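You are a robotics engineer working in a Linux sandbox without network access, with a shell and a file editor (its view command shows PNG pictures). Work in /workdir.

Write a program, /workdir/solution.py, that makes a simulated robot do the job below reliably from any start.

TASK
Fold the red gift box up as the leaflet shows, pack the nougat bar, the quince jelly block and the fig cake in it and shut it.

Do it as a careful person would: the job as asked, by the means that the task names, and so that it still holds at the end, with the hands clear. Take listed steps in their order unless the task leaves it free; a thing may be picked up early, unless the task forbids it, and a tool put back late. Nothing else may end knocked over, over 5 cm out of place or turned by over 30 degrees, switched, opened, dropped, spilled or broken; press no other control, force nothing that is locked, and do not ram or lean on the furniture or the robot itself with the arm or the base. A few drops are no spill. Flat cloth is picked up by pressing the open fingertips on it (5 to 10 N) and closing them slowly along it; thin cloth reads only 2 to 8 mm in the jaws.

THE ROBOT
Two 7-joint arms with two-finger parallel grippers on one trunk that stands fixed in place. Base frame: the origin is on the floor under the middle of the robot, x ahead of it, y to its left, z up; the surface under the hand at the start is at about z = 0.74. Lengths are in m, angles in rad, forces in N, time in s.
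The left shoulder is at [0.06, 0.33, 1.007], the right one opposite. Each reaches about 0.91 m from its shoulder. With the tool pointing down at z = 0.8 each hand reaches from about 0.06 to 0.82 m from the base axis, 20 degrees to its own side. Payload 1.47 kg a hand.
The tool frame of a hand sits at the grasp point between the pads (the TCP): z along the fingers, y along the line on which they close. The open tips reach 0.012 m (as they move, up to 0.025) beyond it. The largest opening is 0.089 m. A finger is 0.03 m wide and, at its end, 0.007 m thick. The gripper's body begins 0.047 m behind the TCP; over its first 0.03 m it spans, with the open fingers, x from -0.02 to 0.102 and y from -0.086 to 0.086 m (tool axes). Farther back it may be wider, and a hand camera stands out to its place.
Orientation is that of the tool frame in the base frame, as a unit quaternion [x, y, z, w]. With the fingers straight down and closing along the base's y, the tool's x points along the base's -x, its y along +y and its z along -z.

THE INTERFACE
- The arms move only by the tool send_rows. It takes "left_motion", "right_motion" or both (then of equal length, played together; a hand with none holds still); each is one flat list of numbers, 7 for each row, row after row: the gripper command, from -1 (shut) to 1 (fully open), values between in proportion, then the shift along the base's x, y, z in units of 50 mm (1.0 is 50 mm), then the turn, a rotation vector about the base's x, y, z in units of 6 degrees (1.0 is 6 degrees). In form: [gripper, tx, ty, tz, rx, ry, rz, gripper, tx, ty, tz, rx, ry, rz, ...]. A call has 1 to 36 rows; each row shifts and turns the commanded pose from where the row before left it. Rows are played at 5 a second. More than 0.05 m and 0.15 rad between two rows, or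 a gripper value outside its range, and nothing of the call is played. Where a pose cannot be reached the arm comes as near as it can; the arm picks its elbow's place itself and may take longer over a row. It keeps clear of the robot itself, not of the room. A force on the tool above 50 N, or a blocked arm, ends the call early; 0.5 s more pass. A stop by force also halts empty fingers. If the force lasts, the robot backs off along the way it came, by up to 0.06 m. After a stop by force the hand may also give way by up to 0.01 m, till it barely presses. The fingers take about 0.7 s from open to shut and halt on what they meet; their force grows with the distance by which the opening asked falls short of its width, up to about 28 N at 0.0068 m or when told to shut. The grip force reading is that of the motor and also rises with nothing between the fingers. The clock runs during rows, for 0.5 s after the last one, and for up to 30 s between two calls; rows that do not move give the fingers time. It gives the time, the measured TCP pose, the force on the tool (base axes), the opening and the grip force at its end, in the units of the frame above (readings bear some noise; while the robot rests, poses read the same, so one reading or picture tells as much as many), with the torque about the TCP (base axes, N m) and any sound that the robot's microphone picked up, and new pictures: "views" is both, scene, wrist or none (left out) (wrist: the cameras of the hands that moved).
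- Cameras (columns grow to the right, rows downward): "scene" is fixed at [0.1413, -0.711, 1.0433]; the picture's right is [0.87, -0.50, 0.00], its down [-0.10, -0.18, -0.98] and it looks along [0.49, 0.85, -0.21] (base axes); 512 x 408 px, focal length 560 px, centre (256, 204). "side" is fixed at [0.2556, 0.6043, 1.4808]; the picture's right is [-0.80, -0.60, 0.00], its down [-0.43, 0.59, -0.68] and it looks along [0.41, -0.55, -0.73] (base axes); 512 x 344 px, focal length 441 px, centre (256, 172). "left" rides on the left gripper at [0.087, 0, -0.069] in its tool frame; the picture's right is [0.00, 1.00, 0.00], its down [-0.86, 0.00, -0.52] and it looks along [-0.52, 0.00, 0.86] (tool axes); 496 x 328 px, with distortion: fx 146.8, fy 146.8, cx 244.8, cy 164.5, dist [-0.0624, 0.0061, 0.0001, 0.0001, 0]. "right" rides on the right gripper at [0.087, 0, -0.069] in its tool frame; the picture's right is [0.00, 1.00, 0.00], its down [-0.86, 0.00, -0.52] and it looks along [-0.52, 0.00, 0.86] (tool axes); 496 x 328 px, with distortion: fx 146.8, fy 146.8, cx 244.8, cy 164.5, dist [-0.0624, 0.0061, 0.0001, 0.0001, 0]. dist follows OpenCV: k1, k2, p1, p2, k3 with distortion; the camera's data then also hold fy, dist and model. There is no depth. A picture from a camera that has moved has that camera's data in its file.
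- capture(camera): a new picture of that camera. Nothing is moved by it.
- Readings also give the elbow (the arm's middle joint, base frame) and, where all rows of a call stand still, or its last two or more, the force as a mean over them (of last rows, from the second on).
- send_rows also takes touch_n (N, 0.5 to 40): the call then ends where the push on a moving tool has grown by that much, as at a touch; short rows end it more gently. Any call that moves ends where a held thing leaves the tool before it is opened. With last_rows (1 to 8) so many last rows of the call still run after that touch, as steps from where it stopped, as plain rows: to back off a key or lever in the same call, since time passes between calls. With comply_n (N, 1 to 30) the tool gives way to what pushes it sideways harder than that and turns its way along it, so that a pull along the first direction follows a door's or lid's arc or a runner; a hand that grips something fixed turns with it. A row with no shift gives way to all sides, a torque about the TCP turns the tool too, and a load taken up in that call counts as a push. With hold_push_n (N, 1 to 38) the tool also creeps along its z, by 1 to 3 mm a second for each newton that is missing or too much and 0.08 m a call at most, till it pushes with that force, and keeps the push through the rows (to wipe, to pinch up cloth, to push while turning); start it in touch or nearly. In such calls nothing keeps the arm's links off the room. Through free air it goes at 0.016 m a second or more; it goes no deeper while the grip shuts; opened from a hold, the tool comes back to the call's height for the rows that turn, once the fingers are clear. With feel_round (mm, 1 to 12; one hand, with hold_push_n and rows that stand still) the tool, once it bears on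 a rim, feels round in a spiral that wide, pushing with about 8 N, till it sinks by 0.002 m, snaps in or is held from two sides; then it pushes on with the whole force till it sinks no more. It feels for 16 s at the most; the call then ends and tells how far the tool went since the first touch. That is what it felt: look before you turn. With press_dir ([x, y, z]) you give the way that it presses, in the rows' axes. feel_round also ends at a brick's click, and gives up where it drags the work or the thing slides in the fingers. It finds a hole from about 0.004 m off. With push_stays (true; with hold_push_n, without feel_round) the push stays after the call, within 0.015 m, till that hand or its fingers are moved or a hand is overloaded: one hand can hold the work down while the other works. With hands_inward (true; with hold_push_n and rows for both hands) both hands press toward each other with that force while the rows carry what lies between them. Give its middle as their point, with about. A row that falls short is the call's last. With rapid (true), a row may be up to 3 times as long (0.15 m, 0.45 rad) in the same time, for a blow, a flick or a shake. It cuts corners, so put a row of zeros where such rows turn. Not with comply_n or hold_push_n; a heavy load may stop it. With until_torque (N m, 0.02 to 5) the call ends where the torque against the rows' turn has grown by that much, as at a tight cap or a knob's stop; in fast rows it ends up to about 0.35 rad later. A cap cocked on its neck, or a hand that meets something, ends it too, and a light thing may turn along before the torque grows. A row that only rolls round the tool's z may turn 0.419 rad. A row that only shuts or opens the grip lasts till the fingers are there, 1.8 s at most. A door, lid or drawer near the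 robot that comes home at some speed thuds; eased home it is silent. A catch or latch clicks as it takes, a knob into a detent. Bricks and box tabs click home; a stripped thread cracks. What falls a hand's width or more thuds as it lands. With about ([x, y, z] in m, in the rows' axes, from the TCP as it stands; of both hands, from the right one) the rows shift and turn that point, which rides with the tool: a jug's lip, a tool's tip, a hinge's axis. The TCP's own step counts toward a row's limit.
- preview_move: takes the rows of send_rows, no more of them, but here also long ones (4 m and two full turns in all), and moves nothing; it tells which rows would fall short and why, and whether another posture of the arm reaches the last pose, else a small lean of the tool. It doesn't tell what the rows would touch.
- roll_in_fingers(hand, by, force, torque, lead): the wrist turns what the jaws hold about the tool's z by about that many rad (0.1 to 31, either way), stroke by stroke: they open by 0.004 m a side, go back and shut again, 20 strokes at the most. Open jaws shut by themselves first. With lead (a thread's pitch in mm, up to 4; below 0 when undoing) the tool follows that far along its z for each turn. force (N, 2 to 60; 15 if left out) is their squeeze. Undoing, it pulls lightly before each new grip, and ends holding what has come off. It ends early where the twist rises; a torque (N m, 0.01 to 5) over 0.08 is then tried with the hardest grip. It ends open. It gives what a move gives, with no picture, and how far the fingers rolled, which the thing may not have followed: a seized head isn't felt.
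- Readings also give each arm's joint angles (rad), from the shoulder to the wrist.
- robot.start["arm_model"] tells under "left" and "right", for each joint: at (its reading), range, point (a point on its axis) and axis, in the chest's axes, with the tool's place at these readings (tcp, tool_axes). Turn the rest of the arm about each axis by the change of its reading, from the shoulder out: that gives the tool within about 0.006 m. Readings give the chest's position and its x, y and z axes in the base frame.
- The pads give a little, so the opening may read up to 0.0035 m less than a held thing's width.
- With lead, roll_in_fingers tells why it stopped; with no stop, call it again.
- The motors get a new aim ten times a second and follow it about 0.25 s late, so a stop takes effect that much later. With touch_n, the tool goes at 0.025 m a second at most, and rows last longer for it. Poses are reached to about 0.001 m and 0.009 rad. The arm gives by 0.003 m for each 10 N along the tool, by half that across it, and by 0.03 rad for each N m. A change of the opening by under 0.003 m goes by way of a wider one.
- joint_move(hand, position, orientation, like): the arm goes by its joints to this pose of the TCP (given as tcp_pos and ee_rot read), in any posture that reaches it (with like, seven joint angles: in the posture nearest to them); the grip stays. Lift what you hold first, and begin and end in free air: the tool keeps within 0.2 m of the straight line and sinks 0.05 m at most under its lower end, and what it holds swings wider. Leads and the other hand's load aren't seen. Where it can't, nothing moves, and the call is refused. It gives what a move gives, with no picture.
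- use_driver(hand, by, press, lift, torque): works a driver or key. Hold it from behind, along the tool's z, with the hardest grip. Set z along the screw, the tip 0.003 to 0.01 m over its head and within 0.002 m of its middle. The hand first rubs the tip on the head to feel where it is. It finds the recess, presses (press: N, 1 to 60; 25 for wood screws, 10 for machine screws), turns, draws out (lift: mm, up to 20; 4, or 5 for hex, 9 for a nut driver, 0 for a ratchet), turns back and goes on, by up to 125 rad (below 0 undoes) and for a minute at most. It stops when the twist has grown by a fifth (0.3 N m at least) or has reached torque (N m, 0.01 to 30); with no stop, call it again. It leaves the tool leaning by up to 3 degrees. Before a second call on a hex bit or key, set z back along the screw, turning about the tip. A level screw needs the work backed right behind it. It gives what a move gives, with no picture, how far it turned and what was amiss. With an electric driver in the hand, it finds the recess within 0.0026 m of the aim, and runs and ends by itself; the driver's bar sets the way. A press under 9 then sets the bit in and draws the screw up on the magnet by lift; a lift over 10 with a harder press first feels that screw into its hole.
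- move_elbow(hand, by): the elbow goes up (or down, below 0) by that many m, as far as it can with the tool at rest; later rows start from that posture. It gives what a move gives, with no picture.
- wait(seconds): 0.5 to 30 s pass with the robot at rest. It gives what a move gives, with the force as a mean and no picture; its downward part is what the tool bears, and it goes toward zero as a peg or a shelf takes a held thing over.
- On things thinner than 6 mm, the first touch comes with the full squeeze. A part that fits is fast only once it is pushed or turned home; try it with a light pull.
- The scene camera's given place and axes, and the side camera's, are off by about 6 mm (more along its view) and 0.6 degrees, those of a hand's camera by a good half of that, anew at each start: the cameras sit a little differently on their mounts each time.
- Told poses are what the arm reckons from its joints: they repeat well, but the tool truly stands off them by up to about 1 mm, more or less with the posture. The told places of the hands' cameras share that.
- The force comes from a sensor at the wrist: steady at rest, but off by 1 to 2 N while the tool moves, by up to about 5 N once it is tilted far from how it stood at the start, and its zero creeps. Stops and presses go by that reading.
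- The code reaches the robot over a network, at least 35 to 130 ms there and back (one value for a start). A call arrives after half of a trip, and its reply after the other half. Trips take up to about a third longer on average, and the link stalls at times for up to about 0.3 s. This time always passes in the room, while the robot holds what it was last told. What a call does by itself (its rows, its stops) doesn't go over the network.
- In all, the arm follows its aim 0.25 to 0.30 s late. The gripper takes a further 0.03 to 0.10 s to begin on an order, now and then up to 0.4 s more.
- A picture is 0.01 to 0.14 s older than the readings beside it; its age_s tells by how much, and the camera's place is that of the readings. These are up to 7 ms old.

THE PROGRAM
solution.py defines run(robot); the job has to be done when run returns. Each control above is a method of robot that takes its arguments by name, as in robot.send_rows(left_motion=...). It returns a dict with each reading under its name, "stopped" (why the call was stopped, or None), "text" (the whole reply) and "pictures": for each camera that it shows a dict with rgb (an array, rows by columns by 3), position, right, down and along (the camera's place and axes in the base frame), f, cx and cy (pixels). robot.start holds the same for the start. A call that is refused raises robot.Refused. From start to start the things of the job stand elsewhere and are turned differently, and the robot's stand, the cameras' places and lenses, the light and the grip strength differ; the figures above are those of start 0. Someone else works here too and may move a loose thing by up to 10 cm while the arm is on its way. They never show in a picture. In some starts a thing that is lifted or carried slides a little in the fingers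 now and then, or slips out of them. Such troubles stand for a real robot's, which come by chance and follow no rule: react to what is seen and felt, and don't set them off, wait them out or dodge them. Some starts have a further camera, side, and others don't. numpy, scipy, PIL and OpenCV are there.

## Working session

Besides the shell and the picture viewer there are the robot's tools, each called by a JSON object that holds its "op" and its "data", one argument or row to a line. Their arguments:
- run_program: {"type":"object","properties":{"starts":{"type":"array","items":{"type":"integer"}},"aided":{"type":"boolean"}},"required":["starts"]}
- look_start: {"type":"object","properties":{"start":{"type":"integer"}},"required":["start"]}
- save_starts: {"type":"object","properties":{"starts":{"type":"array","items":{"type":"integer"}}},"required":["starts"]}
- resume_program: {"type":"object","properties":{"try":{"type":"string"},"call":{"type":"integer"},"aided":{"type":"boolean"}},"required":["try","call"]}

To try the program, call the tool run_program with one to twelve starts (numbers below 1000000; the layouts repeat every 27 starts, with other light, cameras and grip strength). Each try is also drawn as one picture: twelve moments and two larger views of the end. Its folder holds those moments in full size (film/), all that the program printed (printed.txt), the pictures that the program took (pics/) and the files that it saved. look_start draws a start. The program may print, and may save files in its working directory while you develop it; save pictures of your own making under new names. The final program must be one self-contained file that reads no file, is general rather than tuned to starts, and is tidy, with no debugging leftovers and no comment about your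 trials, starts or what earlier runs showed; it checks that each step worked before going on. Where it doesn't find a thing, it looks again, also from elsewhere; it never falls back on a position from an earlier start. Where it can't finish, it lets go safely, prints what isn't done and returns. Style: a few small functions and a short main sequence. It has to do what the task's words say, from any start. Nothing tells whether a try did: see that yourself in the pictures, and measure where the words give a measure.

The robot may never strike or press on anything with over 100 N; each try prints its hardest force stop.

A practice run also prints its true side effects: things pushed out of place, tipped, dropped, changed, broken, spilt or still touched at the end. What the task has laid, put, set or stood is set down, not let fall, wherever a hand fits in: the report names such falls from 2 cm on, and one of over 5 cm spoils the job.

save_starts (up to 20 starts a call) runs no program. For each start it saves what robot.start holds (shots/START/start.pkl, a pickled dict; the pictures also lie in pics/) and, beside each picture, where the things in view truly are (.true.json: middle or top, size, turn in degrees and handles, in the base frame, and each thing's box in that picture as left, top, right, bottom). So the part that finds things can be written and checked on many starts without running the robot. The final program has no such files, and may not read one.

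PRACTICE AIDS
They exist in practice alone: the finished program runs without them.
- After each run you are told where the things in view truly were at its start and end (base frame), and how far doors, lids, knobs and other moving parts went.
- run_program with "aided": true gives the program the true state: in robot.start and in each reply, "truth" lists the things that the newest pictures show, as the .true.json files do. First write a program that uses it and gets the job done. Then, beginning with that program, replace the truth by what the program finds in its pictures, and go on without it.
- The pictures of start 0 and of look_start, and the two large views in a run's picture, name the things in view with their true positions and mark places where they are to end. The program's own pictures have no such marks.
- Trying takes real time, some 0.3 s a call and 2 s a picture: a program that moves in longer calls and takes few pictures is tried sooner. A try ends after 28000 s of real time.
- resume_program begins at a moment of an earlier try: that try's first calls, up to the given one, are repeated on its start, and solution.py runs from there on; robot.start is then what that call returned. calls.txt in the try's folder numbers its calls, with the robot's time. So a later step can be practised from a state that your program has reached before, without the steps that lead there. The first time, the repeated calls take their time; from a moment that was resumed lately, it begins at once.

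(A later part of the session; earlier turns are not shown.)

```bash
cd /workdir; ls; ls src dev tools; wc -l src/*.py
```

```text
dev
pics
runs
shots
solution.py
src
start0
tools
view
dev:
__pycache__
aid.py
arm.py
design1.py
lib.py
model.py
mtest.py
postures.py
ptest.py
steps_041.py
steps_045.py
vtest.py

src:
__pycache__
core.py
see.py
steps.py
top.py

tools:
cam.py
geom.py
grip.py
last.sh
layout.py
mont.py
overview.py
pics.py
templ.py
  189 src/core.py
  176 src/see.py
  360 src/steps.py
  112 src/top.py
  837 total
```

```bash
cd /workdir; cat src/core.py
```

```text
import re

import numpy as np
from scipy.spatial.transform import Rotation as Rot

TABLE = 740.0
CARD = 3.0
TIP = 24.5
OPEN = 88.9
POSTURE = [0.7, -0.3, -0.3, 2.1, -0.1, 1.3, -2.6]


def sd(a):
    return np.sin(np.radians(a))


def cd(a):
    return np.cos(np.radians(a))


def spin(a):
    return np.array([[cd(a), -sd(a)], [sd(a), cd(a)]])


def wrap(a, period=360):
    return (a + period / 2) % period - period / 2


def attitude(pose):
    """A pose is TCP x, y, z, the hand's lean along x and y, and the camera's bearing."""
    lx, ly, bearing = pose[3:]
    return Rot.from_rotvec([-ly, lx, 0], degrees=True) * Rot.from_euler('xz', [180, bearing], degrees=True)


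def tip_reach(gap):
    """How far the fingertips stand out beyond the TCP at this opening."""
    return TIP - 54.4 + np.sqrt(55 ** 2 - (gap / 2 - 8.2) ** 2)


def rows_needed(a, b, step, turn):
    d = b - a
    return int(np.ceil(max(np.linalg.norm(d[:3]) / step, (np.hypot(*d[3:5]) + abs(d[5])) / turn, 1e-3) - 1e-6))


class Frame:
    """A place on the table; with side -1 its x axis is mirrored, so that +x is the left hand's side."""

    def __init__(self, x, y, yaw, side=1):
        self.origin, self.yaw, self.side = np.array([x, y, TABLE]), yaw, side
        self.axes = np.eye(3)
        self.axes[:2, :2] = spin(yaw) * [side, 1]

    def of(self, hand):
        return Frame(*self.origin[:2], self.yaw, hand.side)

    def point(self, q):
        return self.origin + np.asarray(q, float) @ self.axes.T

    def local(self, p):
        return (p - self.origin) @ self.axes

    def pose(self, q, lean=(0, 0), turn=0, at=(0, 0, TIP)):
        """The pose that puts the tool's point `at` on q; turn swings the camera from the front inward."""
        pose = np.r_[0, 0, 0, self.axes[:2, :2] @ lean, self.yaw + 270 - self.side * turn]
        pose[:3] = self.point(q) - attitude(pose).apply(np.multiply(at, [1, self.side, 1]))
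        return pose


class Hand:
    def __init__(self, rig, name, side):
        self.rig, self.name, self.side, self.loaded = rig, name, side, False
        self.gap = self.read('finger_gap') * 1000
        self.pose = np.r_[0, 0, 0, 0, 0, 180 - side * 150]
        self.sync()

    def read(self, key):
        return np.array(self.rig.reply[f'{self.name}_{key}'])

    def measured(self):
        rot = Rot.from_quat(self.read('ee_rot'))
        up = -rot.apply([0, 0, 1])
        lean = up[:2] / max(np.hypot(*up[:2]), 1e-9) * np.degrees(np.arccos(np.clip(up[2], -1, 1)))
        x = (Rot.from_rotvec([lean[1], -lean[0], 0], degrees=True) * rot).apply([1, 0, 0])
        bearing = self.pose[5] + wrap(np.degrees(np.arctan2(x[1], x[0])) - self.pose[5])
        return np.r_[self.read('tcp_pos') * 1000, lean, bearing]

    def sync(self):
        self.pose = self.measured()

    def where(self, frame, at=(0, 0, TIP)):
        pose = self.measured()
        return frame.local(pose[:3] + attitude(pose).apply(np.multiply(at, [1, frame.side, 1])))

    def steps(self, way, step, turn):
        poses = [self.pose]
        for pose in way:
            poses += list(np.linspace(poses[-1], pose, rows_needed(poses[-1], pose, step, turn) + 1)[1:])
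        return poses[1:]

    def rows(self, stages):
        poses = [self.pose] + [pose for pose, _ in stages]
        return [[np.clip(2 * gap / OPEN - 1, -1, 1), *((b - a)[:3] / 50),
                 *((attitude(b) * attitude(a).inv()).as_rotvec(degrees=True) / 6)]
                for a, (b, gap) in zip(poses, stages)]

    def follow(self, stages, **options):
        """Plays one row for each pair of pose and opening; False if the robot stopped on the way."""
        while stages:
            self.gap = stages[:36][-1][1]
            if self.rig.send({self.name + '_motion': self.rows(stages[:36])}, **options):
                self.pose, stages = stages[:36][-1][0], stages[36:]
                if 'out of reach' in self.rig.reply['text']:
                    self.sync()
                continue
            self.sync()
            slip = re.search(r'row (\d+).*left the tool', self.rig.reply['stopped'])
            if not slip or self.loaded:
                return False
            (pose, gap), *stages = stages[int(slip[1]) - 1:]
            stages = [(p, gap) for p in self.steps([pose], 15, 5)] + stages
        if 'hold_push_n' in options:
            self.sync()
        return True

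    def go(self, *way, gap=None, step=30, turn=8, rest=0, **options):
        poses = self.steps(way, step, turn)
        poses += (poses[-1:] or [self.pose]) * rest
        return self.follow([(pose, self.gap if gap is None else gap) for pose in poses], **options)

    def fly(self, *way, **options):
        """Moves through free air and takes out what the arm is left short."""
        done = self.go(*way, **options)
        self.sync()
        if done and np.linalg.norm((self.pose - way[-1])[:3]) > 0.5:
            done = self.go(way[-1])
        return done

    def touch(self, pose, force=2, step=1.0):
        """Creeps toward the pose; True if something was met."""
        return not self.go(pose, touch_n=force, step=step)

    def jump(self, pose, like):
        """Goes by the joints, which also settles the arm's posture."""
        try:
            self.rig.reply = self.rig.robot.joint_move(hand=self.name, position=list(pose[:3] / 1000),
                                                       orientation=list(attitude(pose).as_quat()), like=list(like))
            self.pose = pose
        except self.rig.robot.Refused:
            self.go(pose)
        self.sync()

    def shifted(self, d):
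        return self.pose + np.r_[d, 0, 0, 0]


class Rig:
    def __init__(self, robot):
        self.robot, self.reply = robot, robot.start
        self.left, self.right = Hand(self, 'left', -1), Hand(self, 'right', 1)
        self.left.other, self.right.other = self.right, self.left
        self.hands = self.left, self.right

    def send(self, motions, **options):
        flat = {k: [float(v) for row in rows for v in row] for k, rows in motions.items()}
        self.reply = self.robot.send_rows(**flat, **options)
        return not self.reply['stopped']

    def both(self, poses, gap=0, step=30, rest=0, **options):
        """Moves the two hands together; poses lists pairs of left and right poses."""
        ways = [[], []]
        for pair in poses:
            starts = [way[-1] if way else hand.pose for way, hand in zip(ways, self.hands)]
            n = max(rows_needed(a, b, step, 8) for a, b in zip(starts, pair))
            for way, a, b in zip(ways, starts, pair):
                way += list(np.linspace(a, b, n + 1)[1:])
        ways = [way + way[-1:] * rest for way in ways]
        for k in range(0, len(ways[0]), 36):
            parts = [[(pose, gap) for pose in way[k:k + 36]] for way in ways]
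            done = self.send({h.name + '_motion': h.rows(part) for h, part in zip(self.hands, parts)}, **options)
            for hand, part in zip(self.hands, parts):
                hand.pose, hand.gap = part[-1]
                if not done or 'out of reach' in self.reply['text']:
                    hand.sync()
            if not done:
                return False
        return True

    def picture(self, camera):
        return self.robot.capture(camera=camera)['pictures'][camera]
```

```bash
cd /workdir; cat src/steps.py
```

```text
from core import *

PAD = 15.0
FINGER = 5.0
HALF_X, HALF_Y = 83.25, 46.5
WALL = 62.5
OUT, BACK, FRONT = np.array([1, 0]), np.array([0, 1]), np.array([0, -1])


class Edge:
    """The upright plane across a crease: r runs outward along `out` from the box's middle, z up."""
    gap = OPEN

    def __init__(self, hand, box, out, along=0.0):
        self.hand, self.frame, self.out = hand, box.of(hand), out
        self.base = np.abs(out[::-1]) * along
        self.turn = 0 if out[0] else 270
        self.sign = 1 if out[1] < 0 else -1

    def at(self, gap, finger=1, back=0.0):
        return 0, self.sign * finger * (gap / 2 + back), tip_reach(gap)

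    def pose(self, r, z, lean=3, gap=OPEN, finger=1, back=0.0):
        """Puts the tip's edge of the outer (1) or inner (-1) finger on r, z."""
        return self.frame.pose([*(self.base + self.out * r), z], self.out * lean, self.turn, self.at(gap, finger, back))

    def where(self, gap=OPEN, finger=1):
        q = self.hand.where(self.frame, self.at(gap, finger))
        return np.array([q[:2] @ self.out, q[2]])

    def vector(self, r, z):
        return self.frame.axes @ [*(self.out * r), z]


class Blade(Edge):
    """The same plane, worked with the flat side of the shut fingers."""
    gap = 0

    def pose(self, r, z, lean=0):
        return self.frame.pose([*(self.base + self.out * r), z], self.out * lean, 270, self.at())

    def at(self, *_):
        return -PAD, 0, TIP


def rise(hand, height):
    hand.sync()
    hand.go(hand.shifted([0, 0, max(TABLE + height - hand.pose[2], 1)]), step=20)
    hand.sync()


def hold(hand, box, spot, lean, turn=0, force=30):
    """Pins the card to the table with the shut fingertips."""
    frame = box.of(hand)
    down = attitude(frame.pose([0, 0, 0], lean, turn)).as_matrix()[2]
    low = CARD + PAD * abs(down[0]) + FINGER * abs(down[1])
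    hand.fly(frame.pose([*spot, 130], lean, turn), frame.pose([*spot, low + 5], lean, turn), gap=0)
    if not hand.touch(frame.pose([*spot, low - 5], lean, turn), 3, 1.5):
        return False
    press = dict(hold_push_n=force, push_stays=True, press_dir=[0, 0, -1])
    hand.go(rest=4, **press)
    for _ in range(2):
        side = hand.read('wrist_force') * [1, 1, 0]
        if np.linalg.norm(side) > 3:
            hand.go(hand.shifted(side / 2.2), step=1.5, rest=1, **press)
    return hand.read('wrist_force')[2] > force / 2


def pry(edge, end, length, top, force=10):
    """Lifts a flat flap by friction on its rim, far enough that it stays off the table."""
    hand = edge.hand
    hand.fly(edge.pose(end + 7, 150), edge.pose(end + 7, 5), gap=edge.gap)
    hand.touch(edge.pose(end + 7, -2))
    z = edge.where()[1] + 0.3
    hand.go(edge.pose(end + 5, z))
    if not hand.touch(edge.pose(end - 7, z), 1.5):
        return False

    def push(angle):
        return dict(hold_push_n=force, push_stays=True, press_dir=list(edge.vector(-cd(angle), -sd(angle))))

    hand.go(rest=4, **push(4))
    for a, b in (0, 12), (12, 30), (30, top):
        arc = [edge.vector(length * (cd(k) - cd(a)), length * (sd(k) - sd(a))) for k in np.linspace(a, b, 6)[1:]]
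        hand.go(*map(hand.shifted, arc), **push((a + b) / 2))
    r, z = edge.where()
    hand.go(edge.pose(r + 14, z - 6), edge.pose(end + 8, z - 16), step=5)
    hand.sync()
    return True


def swing(edge, hinge, tip, angles, **options):
    """Swings a raised rim about the crease with the pad; tip is the rim's place at rest, from the crease."""
    radius, first = np.hypot(*tip), np.degrees(np.arctan2(tip[1], tip[0]))

    def pose(a):
        r = radius - np.interp(a, [first, first + 15, first + 40], [0, 4, 11])
        under = np.interp(a, [first, 50, 90], [tip[1] - 3, 7, 17])
        return edge.pose(hinge + r * cd(a), r * sd(a) - under)

    return edge.hand.go(*map(pose, angles), step=15, **options)


def wall_pose(edge, a, lean=3, gap=OPEN):
    """The outer fingertip on the outside of a long wall that stands at the angle a."""
    if a <= 90:
        return edge.pose(HALF_Y + WALL * cd(a) + 1.5 * sd(a), max(3, WALL * sd(a) - 14.5), lean, gap)
    return edge.pose(HALF_Y + 48 * cd(a) + 1.5 * sd(a), 1.5 + 48 * sd(a) - 1.5 * cd(a), lean, gap)


def overfold(edge, lean, gap, most=154):
    """Presses a long wall far past upright and keeps it there, so that it springs back to upright."""
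    hand = edge.hand
    hand.go(*[wall_pose(edge, a, lean, gap) for a in np.linspace(136, most, 4)], step=2)
    yield 'over'
    hand.rig.robot.wait(seconds=20)
    yield 'held'


def fold_front(edge):
    hand = edge.hand
    hand.fly(edge.pose(112, 3))
    hand.go(*[wall_pose(edge, a) for a in np.linspace(20, 132, 14)], step=10)
    yield from overfold(edge, 3, OPEN)
    hand.go(*[wall_pose(edge, a) for a in np.linspace(140, 76, 8)], step=10)
    hand.go(hand.shifted(edge.vector(10, 0)))
    rise(hand, 200)


def fold_back(edge, tuck=15):
    hand = edge.hand
    tip = np.array([152.5 + 56 * cd(tuck) + 1.5 * sd(tuck), 1.5 + 56 * sd(tuck) - 1.5 * cd(tuck)])
    hand.fly(edge.pose(262, 200), edge.pose(262, 3))
    swing(edge, HALF_Y, tip, np.linspace(np.degrees(np.arctan2(tip[1], tip[0])), 134, 26))
    yield 'swung'
    start = edge.where()
    hand.go(edge.pose(*start, 35))
    hand.follow([(edge.pose(*start, 35, gap), gap) for gap in np.linspace(OPEN, 0, 10)])
    yield 'shut'
    hand.go(wall_pose(edge, 130, 30, 0), step=10)
    yield 'slid'
    yield from overfold(edge, 30, 0, 152)
    hand.go(wall_pose(edge, 130, 30, 0), edge.pose(*start, 35, 0), step=10)
    hand.go(*[edge.pose(HALF_Y + 185 * cd(a), 185 * sd(a), np.interp(a, [70, 135], [10, 35]), 0) for a in range(130, 59, -10)], step=15)
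    rise(hand, 280)


PINCH = [(-4, 14.5, 37), (6, 14.5, 37), (12, 8.5, 31), (16, 5.5, 28), (20, 4.5, 23), (23, 3, 19), (25, 3, 15.5)]


class Flap:
    """A side flap of a standing panel; face is the way along y that the panel's outside looks."""
    lean = 60

    def __init__(self, hand, box, hinge, face, height):
        self.hand, self.frame, self.hinge, self.face, self.height = hand, box.of(hand), np.array(hinge), face, height
        self.away = np.r_[self.frame.axes @ [70, 0, 30], 0, 0, 0]

    def behind(self, a, radius, clear):
        return self.hinge + radius * np.array([cd(a), -self.face * sd(a)]) + clear * np.array([sd(a), self.face * cd(a)])

    def low(self, a, clear=1.5):
        """The lower corner of the shut fingers on the flap."""
        face, yaw = self.face, max(a - 35, 0) * (self.face > 0)
        return self.frame.pose([*self.behind(a, 34, clear), self.height - 24], spin(-yaw) @ (self.lean, 0),
                               90 + face * 25 + yaw, (-PAD, -face * FINGER, TIP))

    def high(self, a, radius, gap=0, clear=1.5):
        """The upper corner of the inner finger on the flap."""
        at = PAD, -self.face * (gap / 2 + FINGER * np.interp(a, [60, 90], [1, 0])), tip_reach(gap)
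        return self.frame.pose([*self.behind(a, radius, clear), self.height], (self.lean, 0), 90, at)

    def astride(self, depth, outside, gap):
        return self.frame.pose([*(self.hinge + [-depth, self.face * outside]), self.height], (self.lean, 0), 90,
                               (PAD, self.face * gap / 2, tip_reach(gap)))

    def approach(self, start):
        self.hand.fly(start + self.away + [0, 0, 80, 0, 0, 0], start + self.away, start, gap=0)

    def pinch(self, a, radius, tight):
        """Presses the half-folded flap nearly flat on its panel, so that it springs back to a right angle."""
        hand, stages = self.hand, [k for k in PINCH if k[2] >= tight + 3] + [(25, 3, tight)]
        hand.follow([(self.high(a, radius, gap), gap) for gap in np.linspace(0, PINCH[0][2], 5)[1:]])
        hand.go(self.astride(*stages[0]), self.astride(*stages[1]), step=5)
        yield 'in'
        hand.follow([(self.astride(*k), k[2]) for k in stages[1:]])
        yield 'pinch'
        hand.rig.robot.wait(seconds=12)
        hand.follow([(self.astride(depth, 3, gap), gap) for depth, _, gap in stages[:1:-1]])
        hand.go(self.astride(-25, 3, hand.gap), step=6)
        hand.go(hand.pose + self.away)


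def fold_ear(hand, box, face):
    """Pushing low down keeps the wall from leaning over, which would jam the ear on the floor."""
    ear = Flap(hand, box, (80, face * HALF_Y), face, 35)
    ear.approach(ear.low(0, 22))
    hand.go(*map(ear.low, range(0, 71 if face > 0 else 61, 10)), ear.high(70, 24), step=5)
    yield 70
    yield from ear.pinch(70, 24, 12)


def fold_wing(hand, box, lid):
    wing = Flap(hand, box, (72, 44.5 - 38 * sd(lid + 2)), 1, 102)
    wing.approach(wing.high(0, 42, 0, 26))
    for part in (0, 10, 20, 30, 40), (50, 60, 70, 80):
        hand.go(*[wing.high(a, 42 - a / 16) for a in part], step=5)
        yield part
    yield from wing.pinch(80, 37, 17.5)


def raise_wall(blade):
    """Swings the side wall up against the ears and irons the narrow top flat, so that both its creases will fold."""
    hand = blade.hand

    def arc(radius, a, lean=0, under=0):
        return blade.pose(HALF_X + radius * cd(a), radius * sd(a) - under, lean)

    hand.go(blade.pose(222, 4), blade.pose(210, 4), step=8)
    hand.go(*[arc(np.interp(a, [10, 40, 100], [127, 122, 112]), a, 0, np.interp(a, [10, 60, 100], [16, 12, 0]))
              for a in range(10, 101, 10)], step=8)
    yield 'raised'
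    hand.go(arc(112, 70, 10), arc(112, 45, 25), arc(105, 35, 32), arc(79, 36, 32), step=15)
    yield 'released'
    hand.go(*[arc(79, a, (88 - a) * 0.6) for a in range(40, 89, 8)], step=5)
    yield 'up'
    for k in (78, 77), (72, 73), (67, 69), (66, 61):
        hand.go(blade.pose(*k), step=2)
        yield k
    hand.go(blade.pose(68, 75), blade.pose(110, 100), blade.pose(150, 120), blade.pose(160, 160), step=12)


DOWN = dict(press_dir=[0, 0, -1])


def clamp(hand, box, wide=56):
    """Takes the front wall between the pads and bears down on it; this also squares the box."""
    frame = box.of(hand)

    def pose(y, z):
        return frame.pose([26, y, z], (33, -3), 270)

    hand.fly(pose(-54, 130), pose(-54, 42), gap=wide)
    hand.follow([(pose(-48.5 - gap / 10, 42), gap) for gap in np.linspace(wide, 0, 9)])
    hand.go(rest=2)
    hand.go(rest=4, hold_push_n=16, push_stays=True, **DOWN)
    return 1 < hand.read('finger_gap') * 1000 < 5


def unclamp(hand):
    hand.sync()
    hand.go(gap=30, rest=3)
    rise(hand, 170)


ROLL = [(150, 80, 60), (62, 76, 60), (38, 66, 60)]
CLINCH = [(39, 58, 56), (40, 52, 53), (42, 46, 49), (44.5, 41, 45), (47, 37, 41.5), (50, 34, 38), (53, 31, 34.5),
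          (56, 28.5, 31), (59, 26.5, 27.5), (62, 25, 24), (65, 24, 20.5), (68, 24, 17.5), (71, 24, 14.5), (73, 24, 11.5)]


def roll_wall(hand, box):
    """Rolls the inner half of the side wall over the ears; the pads guide its tab while the palm presses it home."""
    frame = box.of(hand)

    def inner(x, z, gap):
        return frame.pose([x, 3, z], (0, -30), 0, (PAD, gap / 2, tip_reach(gap)))

    hand.fly(inner(170, 150, 60), inner(*ROLL[0]), gap=60)
    hand.go(*[inner(*k) for k in ROLL[1:]], step=5)
    yield 'level'
    hand.follow([(inner(*k), k[2]) for k in CLINCH])
    yield 'down'
    hand.go(inner(73.5, 10, 11.5), step=3)
    yield 'deep'
    hand.go(inner(80, 10, 0), gap=0, rest=1)
    yield 'pinched'
    for gap in 0, 8, 13:
        hand.go(gap=gap, rest=2)
        hand.go(rest=5, hold_push_n=22, push_stays=True, **DOWN)
        yield f'pressed {gap} {hand.where(frame, (PAD, 4, tip_reach(8))).round(1)}'
    hand.go(inner(70, 12, 20), gap=20, rest=1)
    hand.go(inner(70, 100, 20), step=15)


def steady(hand, box, force=28):
    """Bears down on the top of the side wall with one fingertip, clear of the lid's way."""
    frame = box.of(hand)

    def pose(z):
        return frame.pose([81, -14, z], (30, 0), 0, (0, 10, tip_reach(20)))

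    hand.fly(pose(110) + np.r_[frame.axes @ [30, 0, 0], 0, 0, 0], pose(72), gap=20)
    met = hand.touch(pose(60), 3, 1.5)
    hand.go(rest=5, hold_push_n=force, push_stays=True, **DOWN)
    return met


def lid_chain(back, lid, tuck):
    """Side view: the tuck flap's crease, and the directions in which lid and flap run."""
    a = np.cumsum([back - 90, lid, tuck])
    runs = np.c_[-sd(a), cd(a)]
    return np.array([HALF_Y, CARD / 2]) + [62.9, 89.6] @ runs[:2], runs[1], runs[2]


def fold_tuck(hand, box, back, lid, tuck, most=125):
    """Takes the tuck flap by its side edge with a level hand and rolls it about its crease."""
    frame = box.of(hand)

    def pose(angle, x=54):
        corner, _, run = lid_chain(back, lid, angle)
        return frame.pose([x, *(corner + 31 * run)], (90, 0), 360 - back - lid - angle)

    hand.fly(pose(tuck, 150), pose(tuck), gap=36)
    hand.go(gap=0, rest=3)
    yield 'gripped'
    for a, b in (tuck, 70), (70, 100), (100, most):
        hand.go(*map(pose, np.linspace(a, b, 9)[1:]), turn=6)
        yield b
    hand.rig.robot.wait(seconds=15)
    hand.go(*map(pose, np.linspace(most, 76, 9)[1:]), turn=6)
    yield 'back'
    hand.go(gap=16, rest=2)
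    hand.go(pose(76, 150), step=15)
    yield 'left'


CLOSING = [(30, 78, 40), (38, 98, 40), (48, 108, 40), (58, 109, 40), (68, 104, 36)]


def shut(hand, box, back, lid, tuck, wide=60):
    """One fingertip lowers the lid while the other keeps the tuck flap bent, until the flap is behind the front wall."""
    frame = box.of(hand)

    def astride(back, lid, tuck, reach):
        corner, up, run = lid_chain(back, lid, tuck)
        front = corner + reach * run + spin(-90) @ run * CARD / 2
        corner = corner + spin(-90) @ up * CARD / 2 - front
        rear = corner - up * (corner @ up + np.sqrt(wide ** 2 - corner @ corner + (corner @ up) ** 2))
        return frame.pose([8, *(front + rear / 2)], (0, np.degrees(np.arctan2(-rear[1], rear[0]))), 270, (0, 0, tip_reach(wide)))

    def on_lid(angle, radius, lean=0, gap=wide):
        corner, up, _ = lid_chain(90, angle, 0)
        return frame.pose([8, *(corner - (89.6 - radius) * up + spin(-90) @ up * CARD / 2)], (0, lean), 270, (0, -gap / 2, tip_reach(gap)))

    first = astride(back, lid - 3, tuck - 12, 40)
    hand.fly(first + np.r_[frame.axes @ [0, 25, 60], 0, 0, 0], gap=OPEN)
    hand.go(first)
    yield 'there'
    hand.go(gap=wide, rest=2)
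    yield 'astride'
    way = np.array([(back, lid - 3, tuck - 12, 40)] + [(91, *k) for k in CLOSING])
    for a, b in zip(way, way[1:]):
        hand.go(*[astride(*k) for k in np.linspace(a, b, 5)[1:]], step=6)
        yield b
    for k in (72, 52), (80, 62), (86, 68), (90, 70):
        hand.go(on_lid(*k), step=4)
        yield k
    hand.go(rest=5, hold_push_n=12, push_stays=True, **DOWN)
    yield 'pressed'
    hand.rig.robot.wait(seconds=15)
```

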